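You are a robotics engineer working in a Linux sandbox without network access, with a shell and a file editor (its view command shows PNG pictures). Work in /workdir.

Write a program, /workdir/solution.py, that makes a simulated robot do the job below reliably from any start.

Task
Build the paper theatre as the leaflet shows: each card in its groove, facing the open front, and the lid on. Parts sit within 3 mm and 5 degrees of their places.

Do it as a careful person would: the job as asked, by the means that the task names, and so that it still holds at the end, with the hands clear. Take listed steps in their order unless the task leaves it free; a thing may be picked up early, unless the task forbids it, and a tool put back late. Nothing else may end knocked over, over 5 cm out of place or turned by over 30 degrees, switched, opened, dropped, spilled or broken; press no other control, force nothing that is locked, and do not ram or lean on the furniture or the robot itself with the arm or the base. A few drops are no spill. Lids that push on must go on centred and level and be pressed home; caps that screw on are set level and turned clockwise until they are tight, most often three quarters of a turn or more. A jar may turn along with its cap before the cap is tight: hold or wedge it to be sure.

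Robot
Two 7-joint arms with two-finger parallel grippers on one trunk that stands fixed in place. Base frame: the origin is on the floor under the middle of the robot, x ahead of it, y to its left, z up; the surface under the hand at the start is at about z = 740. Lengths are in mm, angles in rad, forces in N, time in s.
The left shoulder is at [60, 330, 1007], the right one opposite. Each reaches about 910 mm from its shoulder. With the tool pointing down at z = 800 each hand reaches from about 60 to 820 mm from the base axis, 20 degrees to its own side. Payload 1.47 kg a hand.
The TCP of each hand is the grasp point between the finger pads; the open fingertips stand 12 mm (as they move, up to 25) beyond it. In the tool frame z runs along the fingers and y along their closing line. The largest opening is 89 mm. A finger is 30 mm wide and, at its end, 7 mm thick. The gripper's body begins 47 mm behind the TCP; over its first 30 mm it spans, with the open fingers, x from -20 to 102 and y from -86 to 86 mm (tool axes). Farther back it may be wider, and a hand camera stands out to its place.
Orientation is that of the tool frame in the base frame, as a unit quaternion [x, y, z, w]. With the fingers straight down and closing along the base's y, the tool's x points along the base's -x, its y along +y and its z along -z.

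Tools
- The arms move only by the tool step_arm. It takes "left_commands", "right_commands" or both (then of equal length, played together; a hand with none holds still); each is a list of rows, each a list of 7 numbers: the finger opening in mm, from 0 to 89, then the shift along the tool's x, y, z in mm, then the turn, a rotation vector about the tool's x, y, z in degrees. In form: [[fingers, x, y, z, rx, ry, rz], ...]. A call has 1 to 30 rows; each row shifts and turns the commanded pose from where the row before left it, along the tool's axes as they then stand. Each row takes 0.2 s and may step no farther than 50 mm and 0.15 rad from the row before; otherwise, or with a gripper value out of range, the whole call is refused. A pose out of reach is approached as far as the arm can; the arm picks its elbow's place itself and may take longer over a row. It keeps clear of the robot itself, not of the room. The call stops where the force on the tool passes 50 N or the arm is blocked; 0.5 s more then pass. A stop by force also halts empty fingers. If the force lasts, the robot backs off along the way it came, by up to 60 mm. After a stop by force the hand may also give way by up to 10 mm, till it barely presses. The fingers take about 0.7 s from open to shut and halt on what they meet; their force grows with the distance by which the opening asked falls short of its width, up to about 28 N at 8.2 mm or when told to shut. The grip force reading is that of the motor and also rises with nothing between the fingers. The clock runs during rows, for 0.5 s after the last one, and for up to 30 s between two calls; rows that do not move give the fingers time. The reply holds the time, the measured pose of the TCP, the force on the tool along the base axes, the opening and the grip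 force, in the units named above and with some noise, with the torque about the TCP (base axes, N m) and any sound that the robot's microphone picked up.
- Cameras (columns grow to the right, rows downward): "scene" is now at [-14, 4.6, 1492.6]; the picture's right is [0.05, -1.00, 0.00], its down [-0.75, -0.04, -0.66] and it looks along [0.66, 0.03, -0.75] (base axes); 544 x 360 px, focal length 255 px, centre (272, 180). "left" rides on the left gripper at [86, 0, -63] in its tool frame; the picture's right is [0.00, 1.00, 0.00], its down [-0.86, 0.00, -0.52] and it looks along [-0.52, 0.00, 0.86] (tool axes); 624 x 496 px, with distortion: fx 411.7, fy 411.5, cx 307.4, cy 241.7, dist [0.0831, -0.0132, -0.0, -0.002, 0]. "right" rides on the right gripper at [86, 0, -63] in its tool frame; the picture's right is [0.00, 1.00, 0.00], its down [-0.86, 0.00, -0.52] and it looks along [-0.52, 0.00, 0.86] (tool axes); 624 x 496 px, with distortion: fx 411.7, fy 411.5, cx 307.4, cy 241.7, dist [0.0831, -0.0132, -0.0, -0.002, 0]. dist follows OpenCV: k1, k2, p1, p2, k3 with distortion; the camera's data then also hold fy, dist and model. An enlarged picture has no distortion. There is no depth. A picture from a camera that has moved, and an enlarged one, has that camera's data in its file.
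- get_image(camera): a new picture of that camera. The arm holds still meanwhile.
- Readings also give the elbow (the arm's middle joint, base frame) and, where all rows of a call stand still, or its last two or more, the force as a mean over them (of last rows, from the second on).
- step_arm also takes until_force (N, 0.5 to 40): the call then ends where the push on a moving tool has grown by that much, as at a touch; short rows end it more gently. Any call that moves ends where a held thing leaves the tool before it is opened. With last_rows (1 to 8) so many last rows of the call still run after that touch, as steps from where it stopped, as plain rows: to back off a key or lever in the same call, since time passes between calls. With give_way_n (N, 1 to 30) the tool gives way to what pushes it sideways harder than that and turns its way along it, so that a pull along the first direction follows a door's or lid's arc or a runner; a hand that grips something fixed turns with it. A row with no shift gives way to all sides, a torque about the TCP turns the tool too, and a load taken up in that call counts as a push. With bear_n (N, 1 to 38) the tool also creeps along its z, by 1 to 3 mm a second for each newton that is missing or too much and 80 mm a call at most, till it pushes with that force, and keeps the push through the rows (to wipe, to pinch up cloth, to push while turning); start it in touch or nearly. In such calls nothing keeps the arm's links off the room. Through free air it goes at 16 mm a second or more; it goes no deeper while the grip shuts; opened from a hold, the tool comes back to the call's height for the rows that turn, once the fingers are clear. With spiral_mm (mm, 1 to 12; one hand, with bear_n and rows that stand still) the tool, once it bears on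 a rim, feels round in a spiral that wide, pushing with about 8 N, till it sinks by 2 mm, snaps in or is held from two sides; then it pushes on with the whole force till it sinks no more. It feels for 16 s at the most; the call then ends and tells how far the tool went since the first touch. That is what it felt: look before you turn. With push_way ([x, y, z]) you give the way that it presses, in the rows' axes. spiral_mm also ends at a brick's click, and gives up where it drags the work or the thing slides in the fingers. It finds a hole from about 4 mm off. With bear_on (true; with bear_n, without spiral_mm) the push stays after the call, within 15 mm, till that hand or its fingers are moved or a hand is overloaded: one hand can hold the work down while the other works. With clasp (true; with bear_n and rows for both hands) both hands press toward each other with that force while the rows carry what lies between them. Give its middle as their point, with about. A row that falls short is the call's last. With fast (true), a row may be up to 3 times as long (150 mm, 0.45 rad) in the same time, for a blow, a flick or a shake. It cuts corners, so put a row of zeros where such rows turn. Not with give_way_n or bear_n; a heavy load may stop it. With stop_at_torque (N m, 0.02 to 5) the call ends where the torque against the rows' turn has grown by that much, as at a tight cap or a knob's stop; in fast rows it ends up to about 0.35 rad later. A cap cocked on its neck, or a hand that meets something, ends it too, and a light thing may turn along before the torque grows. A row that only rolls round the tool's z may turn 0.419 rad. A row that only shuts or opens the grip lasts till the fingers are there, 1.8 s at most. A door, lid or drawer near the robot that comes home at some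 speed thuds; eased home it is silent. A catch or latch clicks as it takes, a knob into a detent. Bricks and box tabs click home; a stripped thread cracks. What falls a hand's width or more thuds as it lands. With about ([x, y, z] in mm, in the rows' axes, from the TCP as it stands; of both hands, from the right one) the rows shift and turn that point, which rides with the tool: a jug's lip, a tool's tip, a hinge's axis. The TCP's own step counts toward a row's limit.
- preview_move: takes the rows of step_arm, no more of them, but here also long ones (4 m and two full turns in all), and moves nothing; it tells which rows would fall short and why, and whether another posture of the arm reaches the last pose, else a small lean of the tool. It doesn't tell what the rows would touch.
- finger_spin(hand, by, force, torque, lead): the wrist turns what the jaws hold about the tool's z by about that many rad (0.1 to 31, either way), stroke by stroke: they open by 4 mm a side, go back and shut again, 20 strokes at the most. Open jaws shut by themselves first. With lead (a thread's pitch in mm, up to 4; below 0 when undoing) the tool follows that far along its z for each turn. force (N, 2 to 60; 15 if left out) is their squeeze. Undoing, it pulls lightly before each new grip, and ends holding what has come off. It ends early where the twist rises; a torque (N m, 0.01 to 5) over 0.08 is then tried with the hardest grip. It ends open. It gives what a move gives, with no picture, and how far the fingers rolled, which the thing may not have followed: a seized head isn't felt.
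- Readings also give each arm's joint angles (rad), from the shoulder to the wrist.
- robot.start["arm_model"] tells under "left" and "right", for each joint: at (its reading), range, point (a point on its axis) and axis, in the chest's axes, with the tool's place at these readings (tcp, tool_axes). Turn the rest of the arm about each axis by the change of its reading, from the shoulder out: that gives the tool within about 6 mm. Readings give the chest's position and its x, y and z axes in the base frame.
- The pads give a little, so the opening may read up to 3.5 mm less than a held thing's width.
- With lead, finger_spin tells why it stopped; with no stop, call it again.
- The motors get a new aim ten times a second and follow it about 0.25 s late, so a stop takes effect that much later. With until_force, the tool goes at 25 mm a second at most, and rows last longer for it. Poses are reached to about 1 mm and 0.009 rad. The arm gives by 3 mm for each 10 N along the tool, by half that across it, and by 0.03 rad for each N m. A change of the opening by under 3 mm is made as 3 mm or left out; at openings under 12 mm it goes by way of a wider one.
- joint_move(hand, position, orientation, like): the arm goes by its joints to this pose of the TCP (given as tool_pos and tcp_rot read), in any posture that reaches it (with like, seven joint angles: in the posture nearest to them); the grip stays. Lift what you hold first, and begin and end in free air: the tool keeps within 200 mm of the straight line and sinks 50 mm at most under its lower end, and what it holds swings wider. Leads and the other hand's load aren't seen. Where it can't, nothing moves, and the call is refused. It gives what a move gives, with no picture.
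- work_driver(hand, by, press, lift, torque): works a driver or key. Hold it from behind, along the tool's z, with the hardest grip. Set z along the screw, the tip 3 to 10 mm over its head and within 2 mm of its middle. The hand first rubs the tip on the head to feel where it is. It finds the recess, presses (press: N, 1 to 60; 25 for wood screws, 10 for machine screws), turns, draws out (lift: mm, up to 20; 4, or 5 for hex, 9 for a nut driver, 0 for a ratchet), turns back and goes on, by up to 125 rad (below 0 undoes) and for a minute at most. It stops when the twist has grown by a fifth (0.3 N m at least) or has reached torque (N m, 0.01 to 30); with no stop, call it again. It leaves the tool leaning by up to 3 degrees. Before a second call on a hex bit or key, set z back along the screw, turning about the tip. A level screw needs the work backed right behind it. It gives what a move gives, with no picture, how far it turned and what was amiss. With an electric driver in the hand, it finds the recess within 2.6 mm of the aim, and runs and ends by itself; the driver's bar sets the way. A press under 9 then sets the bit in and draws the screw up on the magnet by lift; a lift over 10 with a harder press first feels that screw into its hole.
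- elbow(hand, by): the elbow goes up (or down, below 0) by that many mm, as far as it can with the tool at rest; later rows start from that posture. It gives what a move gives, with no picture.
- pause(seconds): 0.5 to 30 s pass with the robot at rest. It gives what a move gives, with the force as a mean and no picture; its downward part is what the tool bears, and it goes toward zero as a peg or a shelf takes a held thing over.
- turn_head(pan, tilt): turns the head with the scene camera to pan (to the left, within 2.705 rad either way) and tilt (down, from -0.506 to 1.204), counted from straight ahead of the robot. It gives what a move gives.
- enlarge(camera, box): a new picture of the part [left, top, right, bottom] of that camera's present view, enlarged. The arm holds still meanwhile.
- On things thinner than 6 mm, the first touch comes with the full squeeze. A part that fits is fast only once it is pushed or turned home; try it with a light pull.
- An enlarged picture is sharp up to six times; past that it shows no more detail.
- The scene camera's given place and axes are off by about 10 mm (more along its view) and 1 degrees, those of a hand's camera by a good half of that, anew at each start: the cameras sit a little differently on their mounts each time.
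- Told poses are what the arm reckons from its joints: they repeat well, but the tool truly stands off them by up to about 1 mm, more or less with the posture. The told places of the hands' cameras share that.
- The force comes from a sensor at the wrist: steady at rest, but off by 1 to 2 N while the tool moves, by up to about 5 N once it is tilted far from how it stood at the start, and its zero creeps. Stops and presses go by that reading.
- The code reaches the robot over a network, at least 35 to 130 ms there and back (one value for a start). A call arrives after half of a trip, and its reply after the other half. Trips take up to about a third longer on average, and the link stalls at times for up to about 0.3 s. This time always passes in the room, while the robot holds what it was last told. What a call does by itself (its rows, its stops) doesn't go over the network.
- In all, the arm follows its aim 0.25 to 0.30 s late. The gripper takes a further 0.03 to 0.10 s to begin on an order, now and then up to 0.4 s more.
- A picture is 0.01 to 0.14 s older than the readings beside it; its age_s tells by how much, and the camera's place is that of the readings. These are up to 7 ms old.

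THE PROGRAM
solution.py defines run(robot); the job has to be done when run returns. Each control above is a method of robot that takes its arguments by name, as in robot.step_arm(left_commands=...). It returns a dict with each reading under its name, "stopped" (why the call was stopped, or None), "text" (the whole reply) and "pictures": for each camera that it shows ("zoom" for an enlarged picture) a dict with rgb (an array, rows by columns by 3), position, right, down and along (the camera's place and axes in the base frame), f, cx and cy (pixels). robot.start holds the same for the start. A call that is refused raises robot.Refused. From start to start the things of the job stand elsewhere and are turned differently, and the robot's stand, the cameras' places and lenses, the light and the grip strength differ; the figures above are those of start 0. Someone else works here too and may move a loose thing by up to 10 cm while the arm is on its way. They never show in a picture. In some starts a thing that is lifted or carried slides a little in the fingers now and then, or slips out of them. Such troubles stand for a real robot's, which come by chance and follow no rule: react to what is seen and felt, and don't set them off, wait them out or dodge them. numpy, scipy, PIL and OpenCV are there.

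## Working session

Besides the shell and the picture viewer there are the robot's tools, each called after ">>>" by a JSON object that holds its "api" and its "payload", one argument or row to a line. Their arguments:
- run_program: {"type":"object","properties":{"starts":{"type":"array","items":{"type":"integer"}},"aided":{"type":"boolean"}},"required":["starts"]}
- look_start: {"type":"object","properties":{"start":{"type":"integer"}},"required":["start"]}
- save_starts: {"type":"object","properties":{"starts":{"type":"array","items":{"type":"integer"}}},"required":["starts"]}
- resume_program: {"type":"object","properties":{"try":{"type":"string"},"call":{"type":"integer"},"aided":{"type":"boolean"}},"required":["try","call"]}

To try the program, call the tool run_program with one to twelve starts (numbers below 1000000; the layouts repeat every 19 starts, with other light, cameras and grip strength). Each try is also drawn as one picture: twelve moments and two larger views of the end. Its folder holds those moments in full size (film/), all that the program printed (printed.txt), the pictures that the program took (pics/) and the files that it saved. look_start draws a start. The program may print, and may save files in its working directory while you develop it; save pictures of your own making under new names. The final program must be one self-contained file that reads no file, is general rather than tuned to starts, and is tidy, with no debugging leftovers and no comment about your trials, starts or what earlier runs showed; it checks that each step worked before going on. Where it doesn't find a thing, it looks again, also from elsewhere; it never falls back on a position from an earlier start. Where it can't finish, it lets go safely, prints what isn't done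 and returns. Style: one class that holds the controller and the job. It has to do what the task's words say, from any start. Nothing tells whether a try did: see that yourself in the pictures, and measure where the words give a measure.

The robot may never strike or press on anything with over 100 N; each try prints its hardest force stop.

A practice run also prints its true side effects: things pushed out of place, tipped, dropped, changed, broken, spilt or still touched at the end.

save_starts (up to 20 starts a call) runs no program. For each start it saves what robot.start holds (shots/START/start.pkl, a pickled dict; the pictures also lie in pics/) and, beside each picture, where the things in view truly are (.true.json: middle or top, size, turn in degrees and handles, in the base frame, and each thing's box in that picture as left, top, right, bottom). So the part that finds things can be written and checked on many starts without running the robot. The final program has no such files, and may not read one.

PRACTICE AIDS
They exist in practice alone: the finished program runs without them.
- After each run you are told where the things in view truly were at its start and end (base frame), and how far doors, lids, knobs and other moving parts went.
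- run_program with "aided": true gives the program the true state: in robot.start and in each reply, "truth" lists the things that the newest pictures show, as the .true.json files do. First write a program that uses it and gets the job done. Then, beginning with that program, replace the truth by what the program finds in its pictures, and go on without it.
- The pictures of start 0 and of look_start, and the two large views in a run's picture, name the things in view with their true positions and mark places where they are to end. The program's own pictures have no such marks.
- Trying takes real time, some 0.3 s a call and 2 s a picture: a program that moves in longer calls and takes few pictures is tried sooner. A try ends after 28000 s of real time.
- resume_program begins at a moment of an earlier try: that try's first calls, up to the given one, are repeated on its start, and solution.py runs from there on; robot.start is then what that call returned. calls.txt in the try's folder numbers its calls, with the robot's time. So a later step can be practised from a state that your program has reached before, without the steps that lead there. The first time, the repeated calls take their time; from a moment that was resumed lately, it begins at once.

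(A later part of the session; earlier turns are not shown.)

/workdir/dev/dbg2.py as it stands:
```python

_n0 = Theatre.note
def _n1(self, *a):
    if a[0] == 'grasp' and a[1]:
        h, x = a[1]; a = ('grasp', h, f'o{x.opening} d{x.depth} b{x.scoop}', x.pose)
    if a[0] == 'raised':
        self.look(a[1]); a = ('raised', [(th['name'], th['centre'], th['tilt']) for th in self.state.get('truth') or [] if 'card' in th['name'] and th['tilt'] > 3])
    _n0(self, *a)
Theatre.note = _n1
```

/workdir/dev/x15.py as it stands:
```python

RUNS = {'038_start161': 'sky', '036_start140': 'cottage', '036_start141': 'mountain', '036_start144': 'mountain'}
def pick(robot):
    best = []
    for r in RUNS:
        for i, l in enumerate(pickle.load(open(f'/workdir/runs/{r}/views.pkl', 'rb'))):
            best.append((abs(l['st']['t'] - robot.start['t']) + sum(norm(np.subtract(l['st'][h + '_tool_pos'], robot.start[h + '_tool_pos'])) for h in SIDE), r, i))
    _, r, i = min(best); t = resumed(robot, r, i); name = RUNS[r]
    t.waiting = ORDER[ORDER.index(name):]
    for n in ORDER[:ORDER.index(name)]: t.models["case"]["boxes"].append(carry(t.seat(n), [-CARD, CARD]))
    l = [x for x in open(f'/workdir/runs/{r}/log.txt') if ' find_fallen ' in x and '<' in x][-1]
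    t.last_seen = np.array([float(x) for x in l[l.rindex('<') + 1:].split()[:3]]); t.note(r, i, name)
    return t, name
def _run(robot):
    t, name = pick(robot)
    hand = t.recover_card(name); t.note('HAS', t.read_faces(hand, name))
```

```bash
cd /workdir/dev; cat p6_recover.py; cat t23.py t24.py; cat t23.out
```

```text
    # ------------------------------------------------- finding a fallen card

    def things(self, fallen):
        """What stands on the table beside a fallen part, each with its pose."""
        things = [(name, pose) for name, pose in self.place.items() if name != fallen]
        for board, stands in STANDS.items():
            things += [(name, self.place[board] @ frame((x, y, BOARD + CARD[2])))
                       for name, (x, y) in stands.items() if name in self.waiting and name != fallen]
        return things

    def note_places(self):
        """Notes where the lid and the two boards with their stands are."""
        self.place["lid"] = next(self.sightings("lid"))
        for board, stands in STANDS.items():
            name, (x, y) = next(iter(stands.items()))
            self.place[board] = levelled(next(self.sightings("standing " + name))) @ frame((-x, -y, 0))

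    def check_places(self):
        """Looks from the head whether the loose things are still where they were."""
        self.park_hands()
        for name, pose in self.place.items():
            view = self.zoom(pose[:3, 3], 640)
            sure, seen = self.locate(view, name, pose, 120, 45, STANDING)
            if sure > 0.6 and (apart(pose, seen) > (6, 3)).any():
                self.place[name] = levelled(seen, pose[2, 3])

    def zones(self):
        """Places to search: where a part was last, and then all over the table."""
        zones = [np.array([x, y, TABLE]) for x in (380, 650) for y in (-300, -30, 240, 510)]
        return [self.last_seen, *sorted(zones, key=lambda zone: norm(zone - self.last_seen))]

    def look_around(self, point, rolls):
        """Pictures of a place from several sides."""
        hand = self.nearer_hand(frame(point))
        line = (point - self.arm[hand]["shoulder"])[:2]
        point = [*(point[:2] + line * max(330 / norm(line) - 1, 0)), TABLE + 260]
        self.opening[hand] = OPEN
        return [self.hover(hand, point, heading(line) + 180 + roll, back=60) for roll in rolls]

    def distance_field(self, views, name, grid):
        """How far each point lies outside the space that has a card's colour in all views."""
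        gaps, cap = [], 20.0
        for view in views:
            local = carry(inv(self.eye(view)), grid)
            pixels = project(view, local)
            inside = ((pixels > 0) & (pixels < np.array(view["image"].shape[1::-1]) - 1)).all(-1)
            gaps.append(np.where(inside, sample(colour_distance(view, name), pixels) * local[..., 2], np.nan))
        gaps = np.array(gaps)
        near = ((gaps < cap).sum(0) >= 2) & (grid[..., 2] > TABLE - 1)
        for view, gap in zip(views, gaps):
            shown = self.unhidden(view, self.eye(view), grid[near], self.things(name))
            gap[near] = np.where(shown | (gap[near] < 0), gap[near], np.nan)
        field = np.clip(np.nan_to_num(gaps, nan=-cap).max(0), -cap, cap)
        return np.where(near, np.where(np.isfinite(gaps).sum(0) >= 2, field, cap / 2), cap)

    def coloured_share(self, views, name, pose):
        """How much of a card's border, where it should be in sight, has the card's colour."""
        points, hits = carry(pose, card_ring(4, 10)), []
        for view in views:
            eye = self.eye(view)
            shown = points[self.unhidden(view, eye, points, self.things(name))]
            if len(shown):
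                hits += list(sample(colour_distance(view, name), project(view, carry(inv(eye), shown))) < 0.005)
        return sum(hits) / max(len(hits), 50)

    def search_views(self, views, name, middle, span):
        """How surely, and in what pose, a card lies in any way within span of a place."""
        step = span / 45.0
        low = np.array([*(middle[:2] - span), TABLE + 1 - step])
        grid = low + step * np.stack(np.mgrid[:91, :91, :int(230 / step)], -1)
        field = self.distance_field(views, name, grid)
        seeds, guesses = grid[np.abs(field) < step / 2], []
        for pose in fit_outline(field, low, step, seeds) if len(seeds) > 20 else ():
            if len(guesses) < 5 and all(norm(pose[:3, 3] - other[:3, 3]) > 8 for other in guesses):
                guesses.append(pose)
        if norm((self.place["case"][:3, 3] - middle)[:2]) < span:
            guesses += [self.place["case"] @ self.seat(other) for other in self.waiting]
        best = 0.0, None
        for pose in guesses:
            (pose,), (share,), _ = self.fit(views, [(name, pose, FALLEN)], reaches=(10, 7, 5, 3, 2),
                                            screens=self.things(name))
            best = max(best, (share * self.coloured_share(views, name, pose), pose), key=lambda result: result[0])
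        return best

    def find_fallen(self, name):
        """Searches for a card; gives its pose, but for which edge is its top and which face its front."""
        for zone in self.zones():
            views = self.look_around(zone, (-120, 0, 120))
            sure, card = self.search_views(views, name, zone, 220)
            if sure > 0.2 and (sure < 0.75 or norm((card[:3, 3] - zone)[:2]) > 110):
                views += self.look_around(card[:3, 3], (150, 60, -60, -150))
                sure, card = self.search_views(views, name, card[:3, 3], 140)
            if sure > 0.5:
                break
        else:
            raise LookupError(f"the {name} card was not found")
        loose = [(thing, pose, STANDING / 2) for thing, pose in self.place.items()]
        cards = [(name, card)] + [thing for thing in self.things(name) if thing[0] in ORDER]
        poses, shares, _ = self.fit(views, loose, reaches=(12, 8, 5, 3, 2), screens=cards)
        self.note("refined", shares, [inv(a[1]) @ b for a, b in zip(loose, poses)])
        self.place.update({thing[0]: pose for thing, pose, share in zip(loose, poses, shares) if share > 0.45})
        self.last_seen = card[:3, 3]
        return card if card[2, 1] > 0 else card @ frame(turn=(0, 0, 180))

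    # ---------------------------------------------- picking a fallen card up

    def relief(self, fallen):
        """Heights of the table, of the things on it, of the robot and of the walls about it."""
        big, small = (self.place[board][:3, 3] for board in STANDS)
        back = max(big[0], small[0])
        walls = [((back + 190, small[1] + 20, 0), (1200, big[1], 1500)), ((back + 330, -900, 0), (1200, 900, 1500)),
                 ((0, -900, 0), (1200, small[1] - 320, 1500))]
        return relief_of([(pose, self.models[name]["boxes"]) for name, pose in self.things(fallen)]
                         + [(np.eye(4), BODY + walls), (self.table, [((0, -1200, -30), (1200, 1200, 0))])])

    def grasps(self, relief, card):
        """Holds on a lying or leaning card that keep the hand clear of everything, as (hand, hold), the best first."""
        poses = card @ np.array([hold.pose for hold in self.card_holds])
        openings = np.array([hold.opening for hold in self.card_holds])
        scoops = np.array([hold.scoop > 0 for hold in self.card_holds])
        needed = np.where(scoops, -1.0, 1.5)
        room = np.full(len(poses), -np.inf)
        for opening in set(openings):
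            chosen = (openings == opening) & (poses[:, 2, 2] < -0.4) & (~scoops | (poses[:, 2, 2] > -0.76))
            room[chosen] = 4
            for back in (0, 15, 35):
                way = poses[chosen] @ frame((0, 0, -back))
                room[chosen] = np.minimum(room[chosen], headroom(relief, way, *hand_outline(opening)))
                chosen &= room > needed
        found = []
        for hand in SIDE:
            fits = (room > needed) & self.can_reach(hand, poses) & self.can_reach(hand, poses @ frame((0, 0, -35)))
            costs = norm(poses[:, :3, 3] - self.arm[hand]["shoulder"], axis=1) / 30 + 30 * poses[:, 2, 2] - 3 * room
            found += [(costs[i] + self.card_holds[i].cost, hand, i) for i in np.flatnonzero(fits)]
        return [(hand, self.card_holds[i]) for _, hand, i in sorted(found)]

    def best_grasp(self, relief, card, missed=()):
        """The best hold that an arm can get to and that is unlike those missed, as (hand, hold)."""
        grasps = [(hand, hold) for hand, hold in self.grasps(relief, card)
                  if all(norm((card @ hold.pose - pose)[:3, 3]) > 15 for pose in missed)]
        for hand, hold in grasps[:4] + grasps[4::len(grasps) // 10 + 1]:
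            pose = card @ hold.pose
            if self.way_is_open(hand, *self.way_to(hand, pose @ frame((0, 0, -30))), pose):
                return hand, hold
        return None

    def draw_near(self, hand, name, card, pose):
        """Stops short of a pose by a card and looks again; gives the card's pose, or None if it is gone."""
        self.park(OTHER[hand])
        self.travel(hand, pose @ frame((0, 0, -30)))
        (card,), (share,), _ = self.fit([self.look(hand)], [(name, card, FALLEN / 4)],
                                        reaches=(14, 8, 5, 3), screens=self.things(name))
        return card if share > 0.35 else None

    def stand_up(self, hand, card, hold, inward):
        """Swings a card whose edge lies on a fingertip up about its far edge, and slides the finger down behind it."""
        start, length = self.aim[hand], hold.scoop
        slope, height = np.arcsin(card[:3, 1] @ inward), length - PINCH - 2
        shifts = [length * ((np.cos(slope) - np.cos(swing)) * inward + (np.sin(swing) - np.sin(slope)) * UP)
                  + 9 * (swing - slope) * inward
                  for swing in np.linspace(slope, np.arcsin(height / (length - hold.depth)), 12)]
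        last = shifted(start, shifts[-1][2] * UP + (length * np.cos(slope) - 0.25 * height) * inward)
        tip = carry(last, (0, -np.sign(last[2, 1]) * hold.opening / 2, FINGERTIP))
        steep = turned(last, np.cross(UP, inward) * (70 + np.degrees(np.arcsin(start[2, 2]))), tip)
        self.move(hand, *[shifted(start, shift) for shift in shifts], last, self.leaned(hand, steep, about=tip), step=4)

    def pick_up(self, name, card, hand, hold):
        """Takes a fallen card by a hold and lifts it clear; tells whether the hand has it."""
        self.opening[hand] = hold.opening
        card = self.draw_near(hand, name, card, card @ hold.pose)
        if card is None:
            return False
        grasp = card @ hold.pose
        inward = grasp[:3, 2] * (1, 1, 0) / norm(grasp[:2, 2]) if hold.scoop else np.zeros(3)
        self.move(hand, shifted(grasp @ frame((0, 0, -30)), -3 * inward))
        for _ in range(2):
            self.move(hand, shifted(grasp @ frame((0, 0, 1.5)), -3 * inward), step=2.5, until=3)
            short = self.tool(hand)[2, 3] - grasp[2, 3]
            if short < 0.4 * hold.depth:
                break
        self.note("short", short)
        if short < 0.4 * hold.depth:
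            self.move(hand, shifted(grasp, UP * short + inward), step=2.5)
            if hold.scoop and hold.depth < DEEP:
                self.stand_up(hand, card, hold, inward)
            self.note("raised", hand)
            self.grip(hand, 0.0)
        if self.holds(hand) and self.state[hand + "_finger_gap"] < (12 if hold.scoop else 4):
            self.move(hand, self.leaned(hand, shifted(self.aim[hand], 70 * UP + 14 * inward)), step=3)
        if not self.holds(hand) or self.state[hand + "_finger_gap"] > 2.3:
            self.let_go(hand)
            return False
        high = shifted(self.aim[hand], UP * (TABLE + 280 - self.aim[hand][2, 3]))
        return self.move(hand, self.leaned(hand, high), step=15)

    # ------------------------------------ sliding a card to where it is taken

    def measure_table(self, name):
        """Finds the table's front edge, and the places along it where a hand gets under a card."""
        points = []
        for hand in SIDE:
            self.opening[hand] = OPEN
            view = self.hover(hand, (400, 130 * SIDE[hand], TABLE + 260), 180)
            grid = np.stack(np.meshgrid(np.arange(140, 380.0), np.arange(0, 260, 10) * SIDE[hand], TABLE), -1)[:, :, 0]
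            light = sample(tone(view, "light"), project(view, carry(inv(self.eye(view)), grid)))
            for row, shades in zip(grid, light):
                rise = np.argmax(shades > np.mean(np.percentile(shades, (3, 80))))
                if rise > 5 and self.unhidden(view, self.eye(view), row[[rise - 5, rise + 5]], []).all():
                    points.append(row[rise])
        points = np.reshape(points, (-1, 3))
        if len(points) < 12:
            raise RuntimeError("the table's edge was not found")
        slope, middle = siegelslopes(points[:, 0], points[:, 1])
        self.table = upright((middle, 0, TABLE), -np.degrees(np.arctan(slope)))
        self.park_hands()
        relief = self.relief(name)
        tried = [settled(relief, carry(self.table, (18, y, 0)), 90) for y in (-100, -50, 0, 50, 100, 550)]
        self.edge_places = np.array([card[1, 3] for card in tried if self.best_grasp(relief, card)] + [600])

    def slides(self, relief, name, card):
        """Yields the shifts that a card can make without climbing, each with the spots that it may be pressed on.

        Such a spot has card under it whichever way up the card is, and level ground all the way.
        """
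        rim, spots = carry(card, card_ring(0, 15)), card_ring(4, 5)
        spots = carry(card, np.vstack([spots, spots * 0.6, spots * 0.2]) if name == "sky" else spots)
        spots = spots[spots[:, 2] - height_at(relief, spots) < 3]
        for turn in np.arange(0, 360, 22.5):
            moves = np.arange(0, 125, 6.0)[:, None] * upright(0, heading(card[:3, 0]) + turn)[:3, 0]
            under = np.maximum(height_at(relief, rim + moves[:, None]), TABLE)
            under[0] = rim[:, 2]
            level = np.abs(height_at(relief, spots + moves[:, None]) - height_at(relief, spots)) < 1.5
            level = np.logical_and.accumulate(level)
            on_table = carry(inv(self.table), card[:3, 3] + moves)
            free = (under - np.minimum.accumulate(under) < 3.5).all(1) & level.any(1)
            free &= (on_table[:, 0] > 12) & (on_table[:, 1] < 630)
            for i in range(2, np.argmin([*free[1:], False]) + 1):
                yield moves[i], spots[level[i]]

    def press(self, relief, card, shift, spots):
        """A hand and the poses in which its shut fingertips slide a card by one of the spots, or None."""
        tip = np.array([(x, y, fingertip(0)) for x in (-15, 15) for y in (-6.5, 6.5)])
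        along = np.abs(card[:3, [0, 2]].T @ shift) / norm(shift)
        local = np.abs(carry(inv(card), spots))[:, [0, 2]] > CARD[[0, 2]] - 5
        order = np.argsort((spots - card[:3, 3]) @ shift / norm(shift) + 150 * local @ along)
        for spot, roll in product(spots[order], (0, 180, 90, 270, 45, 135, 225, 315)):
            for hand in (self.nearer_hand(card), OTHER[self.nearer_hand(card)]):
                with suppress(RuntimeError):
                    ends = [self.leaned(hand, pointing_down(spot + end + UP * FINGERTIP, heading(shift) + roll))
                            for end in (0, shift)]
                    pose = min(ends, key=lambda end: -end[2, 2])
                    corners = carry(pose, tip)
                    lowest = corners[corners[:, 2] < corners[:, 2].min() + 1].mean(0)
                    poses = np.array([shifted(pose, spot + UP + part * shift - lowest) for part in np.linspace(0, 1, 12)])
                    if (pose[2, 2] < -0.82 and (headroom(relief, poses, *hand_outline(0)) > -1).all()
                            and self.can_reach(hand, shifted(poses, pose[:3, 2] * -8)).all()):
                        return hand, poses[0], poses[-1]
        return None

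    def plan_drag(self, name, card):
        """The first of a few slides after which an edge stands out over a board's or the table's rim, or None."""
        relief = self.relief(name)
        queue, seen, best = [(0.0, 0, 0, card[:3, 3], None)], set(), (0, None)
        while queue and len(seen) < 9000 and best[0] < 12:
            _, _, count, place, first = heappop(queue)
            pose = settled(relief, place, heading(card[:3, 0])) if count else card
            if count == 1:
                first = self.press(relief, card, *first)
                if first is None:
                    continue
            rim = carry(pose, card_ring(0, 9))
            clear = rim[:, 2] - height_at(relief, rim) > 5
            if count and clear.sum() > 2 and (rim[:, 2].max() > TABLE + 4 or np.abs(self.edge_places - place[1]).min() < 30):
                best = max(best, (len(self.grasps(relief, pose)), first), key=lambda result: result[0])
            for shift, spots in self.slides(relief, name, pose):
                after = place + shift
                if (key := (after[0] // 9, after[1] // 9)) not in seen:
                    seen.add(key)
                    rest = np.hypot(after[0] - self.table[0, 3], np.abs(self.edge_places - after[1]).min()) / 90
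                    cost = count + norm(shift) / 1000 + (rest if height_at(relief, after) <= TABLE else 0)
                    heappush(queue, (cost, len(seen), count + 1, after, first or (shift, spots)))
        return best[1]

    def drag(self, name, card, hand, first, last):
        """Presses on a card with the shut fingertips and slides it slowly over the ground."""
        self.opening[hand] = 0.0
        seen = self.draw_near(hand, name, card, first)
        if seen is not None and norm((seen - card)[:2, 3]) < 4:
            self.move(hand, shifted(first, UP * 6))
            touched = not self.move(hand, shifted(first, UP * -5), step=1.5, until=3)
            off = self.tool(hand)[2, 3] - first[2, 3]
            self.note("touched", touched, off)
            if touched and abs(off) < 4:
                self.move(hand, *[shifted(pose, UP * (off - 2.2)) for pose in (first, last)], step=2.5)
                self.note("dragged", self.state[hand + "_wrist_force"])
                self.last_seen = card[:3, 3] + (last - first)[:3, 3]
            self.move(hand, self.aim[hand] @ frame((0, 0, -25)), step=5)
        self.opening[hand] = OPEN

    def recover_card(self, name):
        """Takes up a card that has fallen or stuck; gives the hand that has it."""
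        self.check_places()
        missed = []
        for _ in range(30):
            card = self.find_fallen(name)
            grasp = self.best_grasp(self.relief(name), card, missed)
            self.note("grasp", grasp)
            if grasp:
                if self.pick_up(name, card, *grasp):
                    return grasp[0]
                missed.append(card @ grasp[1].pose)
                continue
            if self.edge_places is None:
                self.measure_table(name)
            drag = self.plan_drag(name, card) if card[2, 1] > 0.9 else None
            if drag:
                self.drag(name, card, *drag)
            elif not missed:
                raise LookupError(f"no way was found to get at the {name} card")
            else:
                missed.clear()
        raise LookupError(f"the {name} card could not be taken up")

    # ------------------------------------------ turning a card the right way

    def meeting_pose(self, hand, flip=180):
        """Where a hand holds a card in the air for the head to see and the other hand to take."""
        middle = frame((430, 0, TABLE + 240), (-45 * SIDE[hand], 0, 0))
        return middle @ pointing_down(UP * 55, 90 * SIDE[hand] + flip)

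    def show(self, hand, name, held, pose):
        """Holds a card before the head; gives the picture and the card's pose in the hand."""
        self.travel(hand, pose)
        if not self.holds(hand):
            raise RuntimeError(f"the {name} card slipped out of the fingers")
        card = self.tool(hand) @ held
        view = self.zoom(card[:3, 3], 330)
        sure, card = self.locate(view, name, card, 60, 90, PINCHED, axes=card[:3, [2, 0, 1]])
        if sure < 0.5:
            raise RuntimeError(f"the {name} card was not made out in the hand")
        return view, inv(self.tool(hand)) @ card

    def read_faces(self, hand, name):
        """Looks at both faces of a held card; gives its pose in the hand with top and front right."""
        colour, having, lacking = MARKS[name]
        held, readings = inv(edge_hold(0, 0)), []
        for flip in (0, 180):
            view, held = self.show(hand, name, held, self.meeting_pose(hand, flip))
            for turn in ((0, 0, 0), (180, 0, 0), (0, 180, 0), (0, 0, 180)):
                local = inv(self.eye(view)) @ self.tool(hand) @ held @ frame(turn=turn)
                if local[:3, 1] @ local[:3, 3] > 0:
                    shades = [sample(tone(view, colour), project(view, carry(local, np.insert(marks, 1, 0, 1)))).mean()
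                              for marks in (having, lacking)]
                    readings.append((shades[0] - shades[1], turn))
        self.note("faces", name, readings)
        return held @ frame(turn=max(readings)[1])

    def hand_over(self, hand, name, held, edge):
        """The other hand takes a held card by the middle of an edge; gives the card's pose in it."""
        taker = OTHER[hand]
        holds = [edge_hold(edge, flip) for flip in (0, 180)]
        hold = min(holds, key=lambda hold: (self.meeting_pose(taker) @ inv(held @ hold))[2, 2])
        _, held = self.show(hand, name, held, self.meeting_pose(taker) @ inv(held @ hold))
        grasp = self.tool(hand) @ held @ hold
        self.opening[taker] = 30.0
        self.move(taker, grasp @ frame((0, 0, -120)), grasp @ frame((0, 0, -40)))
        if not (self.move(taker, grasp, step=5, until=4) and self.grip(taker, 0.0) > 0.5):
            self.let_go(taker)
            raise RuntimeError(f"the {name} card was not handed over")
        self.note("both", self.state["left_wrist_force"], self.state["right_wrist_force"])
        self.grip(hand, 30.0)
        self.move(hand, self.aim[hand] @ frame((0, 0, -90)))
        self.park(hand)
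        return inv(hold)

    def regain_card(self, name):
        """Gets a card, held askew or fallen, well by its top edge; gives the hand and the card's pose in it."""
        hand = next(filter(self.holds, SIDE), None) or self.recover_card(name)
        held = self.read_faces(hand, name)
        for _ in range(4):
            tip, axis = carry(inv(held), (0, 0, FINGERTIP)), inv(held)[:3, 2]
            if abs(tip[0]) < 25 and 10 < CARD[2] - tip[2] < 30 and -axis[2] > 0.93:
                return hand, held
            outward = [card_edge(edge)[:3, 2] for edge in range(4)]
            edge = min((0, 1, 3), key=lambda edge: abs(outward[edge] @ axis) - 0.3 * (edge == 0))
            hand, held = OTHER[hand], self.hand_over(hand, name, held, edge)
        raise RuntimeError(f"the {name} card could not be turned upright")
from cases import *
def world(layout,name):
    t=offline(); tr=truth(layout); t.place={'case':upright((450,30,TABLE),-90)}
    for b,names in STANDS.items():
        n=[n for n in names if n in tr][0]; t.place[b]=upright((*tr[n]['centre'][:2],TABLE),tr[n]['yaw'])@frame((-names[n][0],-names[n][1],0))
    t.place['lid']=tpose(tr,'lid') if 'lid' in tr else t.place['small set']@frame((-70,-80,18))
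    y=(t.place['big set'][1,3]+t.place['small set'][1,3])/2; x=min(450,(t.place['big set'][0,3]+t.place['small set'][0,3])/2-150); t.place['case']=upright((x,y-30,TABLE),-90)
    t.waiting=ORDER[ORDER.index(name):]; t.table=upright((205,0,TABLE),0); t.edge_places=np.array([575])
    return t
def state(seed):
    rng=np.random.default_rng(seed); layout=int(rng.integers(19)); name=ORDER[seed%7]; t=world(layout,name); rel=t.relief(name)
    home=dict(t.things(None))[name]
    for _ in range(50):
        p=settled(rel,carry(home,(rng.normal()*12,rng.choice([-1,1])*rng.uniform(25,75),0)),yaw_of(home)+rng.normal()*10)
        if p[2,3]<770 and p[2,1]>0.95: return t,name,rel,p,layout
def job(seed):
    s=state(seed)
    if s is None: return seed,'skip',0
    t,name,rel,p,layout=s; t0=time.time(); out=f'{seed:3} L{layout:2} {name:8} {p[0,3]:4.0f} {p[1,3]:4.0f} z{p[2,3]-740:3.0f} t{np.degrees(np.arccos(p[2,1])):3.0f}:'
    for n in range(20):
        if t.grasps(rel,p): return seed,out+f' OK {time.time()-t0:.0f}s',n
        s=t.plan_drag(name,p)
        if s is None: break
        p=settled(rel,p[:3,3]+(s[2]-s[1])[:3,3]*0.85,heading(p[:3,0])); out+=f' {s[0][0]}({p[0,3]:.0f},{p[1,3]:.0f})'
    return seed,out+f' NONE {time.time()-t0:.0f}s',-1
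if __name__=='__main__':
    with mp.Pool(2) as P: res=P.map(job,range(int(sys.argv[1])),1)
    for _,o,n in res:
        if n<0 or n>2: print(o)
    print({k:sum(n==k for _,o,n in res if o!='skip') for k in range(-1,8)})
from t23 import *
ims=[]
for seed in map(int,sys.argv[2:]):
    t,name,rel,p,L=state(seed); im=plan_picture(t,name,p,n=int(sys.argv[1]))[:,:496].copy(); cv2.putText(im,f'{seed} {name} {p[0,3]:.0f} {p[1,3]:.0f}',(5,30),0,1,(255,255,255),2); ims.append(im)
mont(ims,5,'m.png',scale=0.6)
  7 L17 sky       772 -266 z  5 t  5: r(822,-256) r(813,-261) r(827,-240) r(819,-253) r(867,-325) r(824,-261) r(807,-236) r(816,-241) r(867,-275) r(833,-253) r(854,-238) r(844,-236) r(834,-239) r(817,-329) r(867,-252) r(842,-269) r(821,-255) r(867,-286) r(839,-244) r(870,-290) NONE 166s
 28 L12 sky       771 -189 z  5 t  5: r(767,-245) r(772,-236) r(768,-282) OK 25s
 42 L 1 sky       738 -280 z  5 t  5: r(747,-267) r(755,-232) r(764,-288) r(770,-279) r(765,-271) OK 20s
 49 L 0 sky       777 -345 z 10 t 11: r(844,-319) r(844,-309) r(909,-337) r(884,-311) r(915,-312) r(906,-308) OK 93s
 55 L18 arch      675  285 z  7 t  0: l(649,302) l(640,257) l(638,247) OK 1s
 77 L 1 sky       707 -285 z 13 t 11: NONE 0s
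 81 L 1 orchard   419  399 z  4 t  4: l(334,456) l(278,541) l(231,572) OK 0s
 91 L13 sky       713 -349 z 19 t  0: r(721,-343) r(730,-349) r(736,-357) r(753,-368) OK 8s
 98 L 6 sky       734 -276 z 12 t 14: r(740,-268) r(818,-290) r(801,-354) r(813,-310) r(821,-280) r(822,-290) r(801,-369) r(825,-376) r(820,-335) r(814,-285) r(824,-287) r(825,-297) r(822,-272) r(852,-269) r(835,-332) r(828,-282) r(805,-365) r(843,-317) r(827,-304) r(814,-349) NONE 152s
109 L10 orchard   591  386 z  7 t  0: l(612,372) l(592,376) l(590,386) l(608,361) l(618,416) OK 2s
112 L 3 sky       741 -252 z  5 t  5: r(748,-217) r(746,-207) r(748,-197) r(746,-187) r(749,-172) r(747,-162) r(749,-152) r(747,-162) r(749,-152) r(747,-162) r(749,-152) r(747,-162) r(749,-152) r(747,-162) r(749,-152) r(747,-162) r(749,-152) r(747,-162) r(749,-152) r(747,-162) NONE 18s
116 L 4 orchard   429  457 z  5 t  4: l(333,489) l(256,557) l(227,566) OK 0s
119 L 8 sky       763 -326 z  4 t  4: r(788,-331) r(820,-279) r(835,-281) r(838,-291) r(868,-296) r(873,-316) r(863,-276) r(846,-265) r(836,-264) r(828,-270) r(866,-323) r(872,-348) r(856,-279) r(871,-281) r(856,-279) r(871,-281) r(856,-279) r(871,-281) r(856,-279) r(871,-281) NONE 109s
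126 L 5 sky       889 -269 z 10 t 11: NONE 8s
133 L 9 sky       656 -273 z 19 t  0: NONE 0s
{-1: 7, 0: 99, 1: 14, 2: 12, 3: 4, 4: 1, 5: 2, 6: 1, 7: 0}
```

```bash
cd /workdir/dev; cat rs.sh sm.sh cases.py lib.py last.py; ./mk.sh debug.py dbg2.py h.py x15.py; ls ../runs | tail -30
```

```text
#!/bin/bash
for r in "$@"; do for d in /workdir/runs/${r}*; do echo "== $(basename $d)"; grep -E "grasp|short|raised|grip|STOP|find_fallen|pick_up|plan_drag|dragged|touched|HAS|Error" $d/log.txt | sed -E 's/^[0-9.]+ //; s/stopped in row ([0-9]+).* F (\[.*\]) T.*/row \1 \2/; s/(\.[0-9])[0-9]/\1/g' | cut -c1-${W:-130}; done; done
#!/bin/bash
# summary of a batch: ./sm.sh 036
for d in /workdir/runs/$1_*; do echo "== $(basename $d) $(tail -n1 $d/log.txt)"; grep -E "INJECT|RAISED|  true| grasp |pick_up|plan_drag|fallen lid|lid on|Error|SOUND.*thud|limit${2:+|$2}" $d/log.txt | sed -E 's/^[0-9.]+ //; s/\.[0-9]{2}//g' | cut -c1-${3:-130}; done
from lib import *
import re, multiprocessing as mp, sys
def parse(s):
    w=[float(x) for x in s[s.rindex('<')+1:s.rindex('>')].split()]; return frame(w[:3],w[3:])
def load(run):
    """the last fallen card of a run"""
    R=Run(run); t=R.t; L=open(R.dir+'/log.txt').read().splitlines()
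    l=[x for x in L if ' find_fallen ' in x and '<' in x][-1]; name=l.split()[3]; p=parse(l)
    hands=[i for i in range(len(R.log)) if R.log[i]['hand']!='scene']
    vs=[R(i) for i in hands[-2:]]; place=dict(t.place); it=iter(vs)
    t.hover=lambda *a,**k: next(it); t.park_hands=lambda:0; t.best_grasp=lambda *a:None; t.measure_table(name); t.place=place
    t.waiting=ORDER[ORDER.index(name):]
    t.edge_places=np.array([550,600]+([-50,0,50] if t.table[0,3]>250 else []))
    return R,t,name,p,R(hands[-4])
def plan_picture(t,name,p,extra=(),n=130):
    rel=t.relief(name); c=((p[:2,3]-PLAN_LOW)/CELL).astype(int); k=496/(2*n)
    h=np.pad(rel[0],n)[c[0]:c[0]+2*n,c[1]:c[1]+2*n]-TABLE
    im=cv2.resize(cv2.applyColorMap(np.clip(np.sqrt(np.maximum(h,0))*24,0,255).astype(np.uint8),cv2.COLORMAP_VIRIDIS),None,fx=k,fy=k,interpolation=0)
    px=lambda q:np.round((((q[...,:2]-PLAN_LOW)/CELL-c+n+.5)*k)[...,::-1]).astype(np.int32)
    for q in [p,*extra]: cv2.polylines(im,[px(carry(q,[(60,0,45),(-60,0,45),(-60,0,-45),(60,0,-45)]))],True,(0,0,255),1)
    for sh,_ in t.slides(rel,name,p): cv2.circle(im,tuple(px(p[:3,3]+sh).tolist()),2,(255,255,255),-1)
    return cv2.copyMakeBorder(im[::-1,::-1],0,0,0,128,0)
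if __name__=='__main__':
    ims=[]
    for run in sys.argv[1:]:
        R,t,name,p,v=load(run); print(run,name,fm(p),fm(t.table),[round(carry(p@card_edge(e),(0,0,0))[2]-TABLE,1) for e in range(4)])
        ims+=[plan_picture(t,name,p),v['rgb'][:,:,::-1]]
    mont(ims[::2]+ims[1::2],len(ims)//2,'m.png',scale=0.65)
import pickle, types, time
exec(''.join(open('/workdir/dev/'+f).read() for f in ['p1_head.py','p2_models.py','p3_ctrl.py','p4_vision.py']))
from truth import start, truth
from mont import mont
def offline():
    return Theatre(types.SimpleNamespace(start=start(0)))
def mk(t,l):
    t.state=l['st']; v=t.view(l['hand'],l['pic']); v['rgb']=l['pic']['rgb']; return v
def tpose(tr,n):
    c=list(tr[n]['centre']); c[2]={'case':740,'lid':758}.get(n,791); return upright(c,tr[n]['yaw'])
def draw(t,v,things,mount=None,sc=1):
    eye=v['told']@(mount or t.mount)[v['camera']]
    im=cv2.resize(np.ascontiguousarray(v['image'][:,:,::-1]).astype(np.uint8),None,fx=sc,fy=sc,interpolation=cv2.INTER_CUBIC)
    solids=things
    for n,p in things:
        m=t.match(v,eye,n,p,solids,2)
        if m is None: continue
        px=project(v,carry(inv(eye)@p,m[0])); good=(np.abs(((px-m[1])*m[2]).sum(1))<1.2)&(m[3]>0)
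        for q,nn,g in zip((px+.5)*sc-.5,m[2],good):
            d=nn[::-1]*(1,-1)*2*sc
            cv2.line(im,tuple(np.round((q-d)*16).astype(int)),tuple(np.round((q+d)*16).astype(int)),(0,255,0) if g else (0,0,255),1,cv2.LINE_AA,4)
    return im
def diff(a,b):
    d=inv(b)@a; return np.round(np.r_[d[:3,3],turn_of(d)],2)
exec('class Theatre(Theatre):\n'+open('/workdir/dev/p5_job.py').read()+open('/workdir/dev/p6_recover.py').read()+'    def note(self,*a): pass\n')
import glob
class Run:
    def __init__(s,name):
        s.dir=sorted(glob.glob(f'/workdir/runs/{name}*'))[-1]; s.log=pickle.load(open(s.dir+'/views.pkl','rb')); s.t=offline()
    def __call__(s,i):
        l=s.log[i]; l=dict(l,pic=dict(l['pic'],rgb=cv2.imdecode(l['pic']['rgb'],1)))
        s.t.mount=dict(l['mount']); s.t.place=dict(l['place']); return mk(s.t,l)
def fm(a): return '<' + ' '.join(f'{v:.2f}' for v in np.r_[a[:3, 3], turn_of(a)]) + '>'
import sys
from lib import *
name=sorted(glob.glob('/workdir/runs/*'))[-1].split('/')[-1]
R=Run(name); n=len(R.log); k=int(sys.argv[1]); cols=int(sys.argv[2]); sc=float(sys.argv[3])
ids=[i for i in range(n) if len(sys.argv)<5 or R.log[i]['hand'] in sys.argv[4]][-k:]
mont([cv2.putText(cv2.resize(R(i)['rgb'][:,:,::-1],(624,int(624*R(i)['rgb'].shape[0]/R(i)['rgb'].shape[1]))),str(i),(5,30),0,1,(0,255,0),2) for i in ids],cols,'m.png',scale=sc)
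1757 ../solution.py
030_start120
031_start120
032_start101
033_start101
034_start101
035_start101
036_start140
036_start141
036_start142
036_start143
036_start144
036_start145
038_start150
038_start151
038_start152
038_start153
038_start154
038_start155
038_start156
038_start157
038_start158
038_start159
038_start160
038_start161
039_start161
040_start144
041_start144
042_start141
043_start101
044_start101
```

>>> {"api": "resume_program", "payload": {
  "try": "038_start161",
  "call": 70,
  "aided": true
}}

```text
start 161: the program ran to its end; ended at 204 s after 27 calls; force stops 0; side effects: theatre sky is still touched; picture: runs/045_start161/film.png
truly, at the start (base frame, mm): theatre case middle [650.0, 60.0, 791.0], turned 3.0 degrees; sky card middle [702.0, -240.0, 791.0], turned -68.0 degrees; mountain card middle [561.0, 268.0, 791.0], turned -80.0 degrees; pine card middle [615.0, 419.0, 791.0], turned -80.0 degrees; cottage card middle [616.0, -280.0, 791.0], turned -68.0 degrees; orchard card middle [463.0, 392.0, 791.0], turned -80.0 degrees; fence card middle [606.0, -133.0, 791.0], turned -68.0 degrees; arch card middle [717.0, 295.0, 791.0], turned -80.0 degrees; theatre lid middle [468.0, -212.0, 763.0], turned -64.0 degrees; paper theatre parts board middle [571.0, -217.0, 749.0], turned -68.0 degrees; paper theatre parts board middle [589.0, 344.0, 749.0], turned -80.0 degrees
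truly, at the end (base frame, mm): theatre case middle [450.0, 28.0, 791.0], turned -90.0 degrees; sky card middle [428.0, -24.0, 932.0], turned 91.0 degrees; mountain card middle [561.0, 268.0, 791.0], turned -80.0 degrees; pine card middle [615.0, 419.0, 791.0], turned -80.0 degrees; cottage card middle [617.0, -280.0, 791.0], turned -68.0 degrees; orchard card middle [463.0, 392.0, 791.0], turned -80.0 degrees; fence card middle [605.0, -134.0, 791.0], turned -68.0 degrees; arch card middle [717.0, 295.0, 791.0], turned -80.0 degrees; theatre lid middle [468.0, -212.0, 763.0], turned -64.0 degrees; paper theatre parts board middle [589.0, 344.0, 749.0], turned -80.0 degrees; paper theatre parts board middle [570.0, -218.0, 749.0], turned -68.0 degrees
```

```bash
cd /workdir/dev; ./rs.sh 045; python3 last.py 8 4 0.6
```

```text
== 045_start161
#12 find_fallen sky -> <745.6 -221.0 750.7 64.6 95.8 76.8>
#13 grasp right o18 d10 b120.0 <66.5 15.9 -45.0 29.7 -86.3 29.7>
   STOP #17 step_arm: row 15 [0.4, 0.2, 0.0] [0.5, -0.3, 1.0]
#18 short 0.5
#20 raised [[sky card [746.0 -222.0 750.0] 102]]
#21 grip right 0.0 -> 6.8
#23 pick_up -> True
#27 HAS <51.1 0.3 74.6 130.8 0.7 122.9>
```

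View /workdir/dev/m.png

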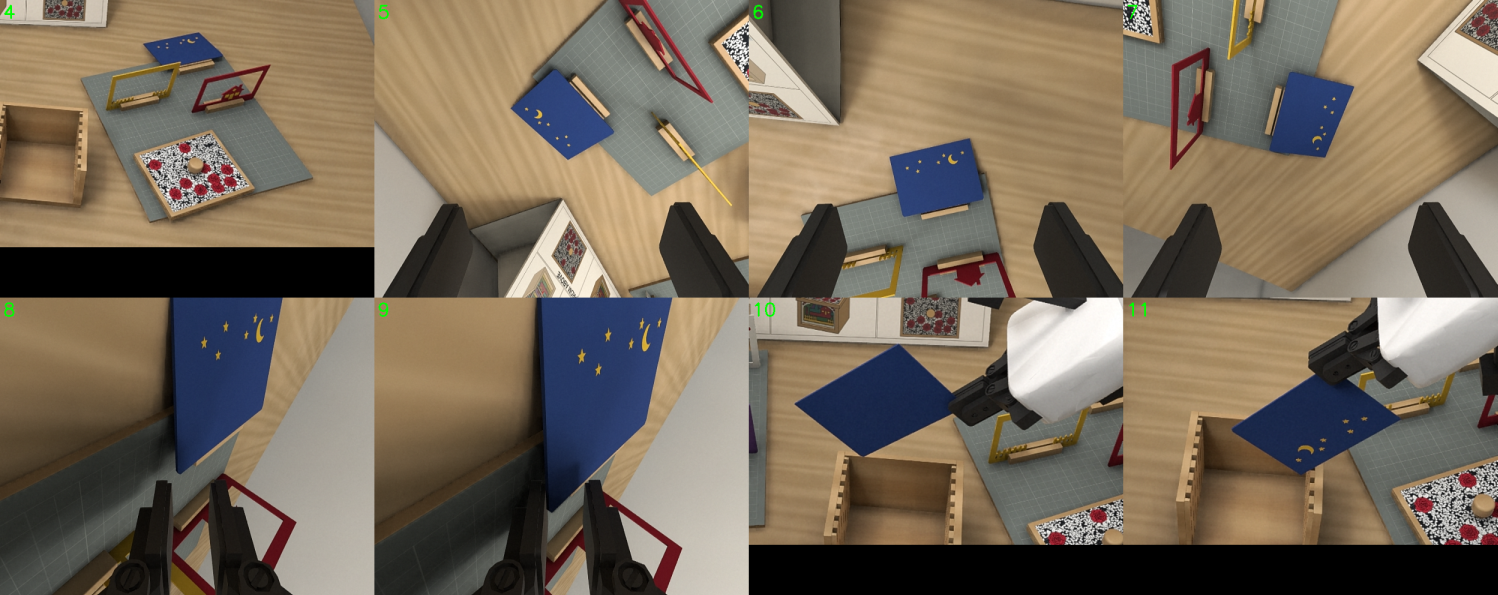

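>>> {"api": "resume_program", "payload": {
  "try": "036_start140",
  "call": 159,
  "aided": true
}}

```text
start 140: the program ran to its end; ended at 1279 s after 435 calls; force stops 0; side effects: none; picture: runs/046_start140/film.png
truly, at the start (base frame, mm): theatre case middle [649.0, 111.0, 791.0], turned -41.0 degrees; sky card middle [712.0, -306.0, 791.0], turned -101.0 degrees; mountain card middle [615.0, 307.0, 791.0], turned -91.0 degrees; pine card middle [698.0, 445.0, 791.0], turned -91.0 degrees; cottage card middle [618.0, -292.0, 791.0], turned -101.0 degrees; orchard card middle [543.0, 448.0, 791.0], turned -91.0 degrees; fence card middle [690.0, -164.0, 791.0], turned -101.0 degrees; arch card middle [773.0, 304.0, 791.0], turned -91.0 degrees; theatre lid middle [547.0, -146.0, 763.0], turned -101.0 degrees
truly, at the end (base frame, mm): theatre case middle [440.0, 30.0, 791.0], turned -90.0 degrees; sky card middle [483.0, 29.0, 797.0], turned -90.0 degrees; mountain card middle [467.0, 29.0, 797.0], turned -90.0 degrees; pine card middle [452.0, 29.0, 797.0], turned -90.0 degrees; cottage card middle [525.0, -319.0, 747.0], turned -96.0 degrees; orchard card middle [543.0, 448.0, 791.0], turned -91.0 degrees; fence card middle [699.0, -169.0, 791.0], turned -102.0 degrees; arch card middle [773.0, 304.0, 791.0], turned -91.0 degrees; theatre lid middle [560.0, -147.0, 763.0], turned -100.0 degrees; paper theatre parts board middle [621.0, -220.0, 749.0], turned -102.0 degrees
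LookupError: the cottage card could not be taken up
```

>>> {"api": "resume_program", "payload": {
  "try": "036_start141",
  "call": 89,
  "aided": true
}}

```text
start 141: the program ran to its end; ended at 432 s after 128 calls; force stops 0; side effects: theatre mountain is still touched; picture: runs/047_start141/film.png
truly, at the start (base frame, mm): theatre case middle [589.0, 114.0, 791.0], turned -29.0 degrees; sky card middle [700.0, -297.0, 791.0], turned -97.0 degrees; mountain card middle [560.0, 286.0, 791.0], turned -88.0 degrees; pine card middle [634.0, 429.0, 791.0], turned -88.0 degrees; cottage card middle [605.0, -289.0, 791.0], turned -97.0 degrees; orchard card middle [480.0, 423.0, 791.0], turned -88.0 degrees; fence card middle [668.0, -156.0, 791.0], turned -97.0 degrees; arch card middle [718.0, 292.0, 791.0], turned -88.0 degrees; theatre lid middle [524.0, -148.0, 763.0], turned -97.0 degrees; paper theatre parts board middle [599.0, 358.0, 749.0], turned -88.0 degrees
truly, at the end (base frame, mm): theatre case middle [450.0, 29.0, 791.0], turned -91.0 degrees; sky card middle [492.0, 28.0, 797.0], turned -91.0 degrees; mountain card middle [432.0, -36.0, 974.0], turned 90.0 degrees; pine card middle [635.0, 429.0, 791.0], turned -88.0 degrees; cottage card middle [605.0, -289.0, 791.0], turned -97.0 degrees; orchard card middle [480.0, 423.0, 791.0], turned -88.0 degrees; fence card middle [668.0, -156.0, 791.0], turned -97.0 degrees; arch card middle [720.0, 292.0, 791.0], turned -88.0 degrees; theatre lid middle [524.0, -148.0, 763.0], turned -97.0 degrees; paper theatre parts board middle [596.0, -213.0, 749.0], turned -97.0 degrees
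```

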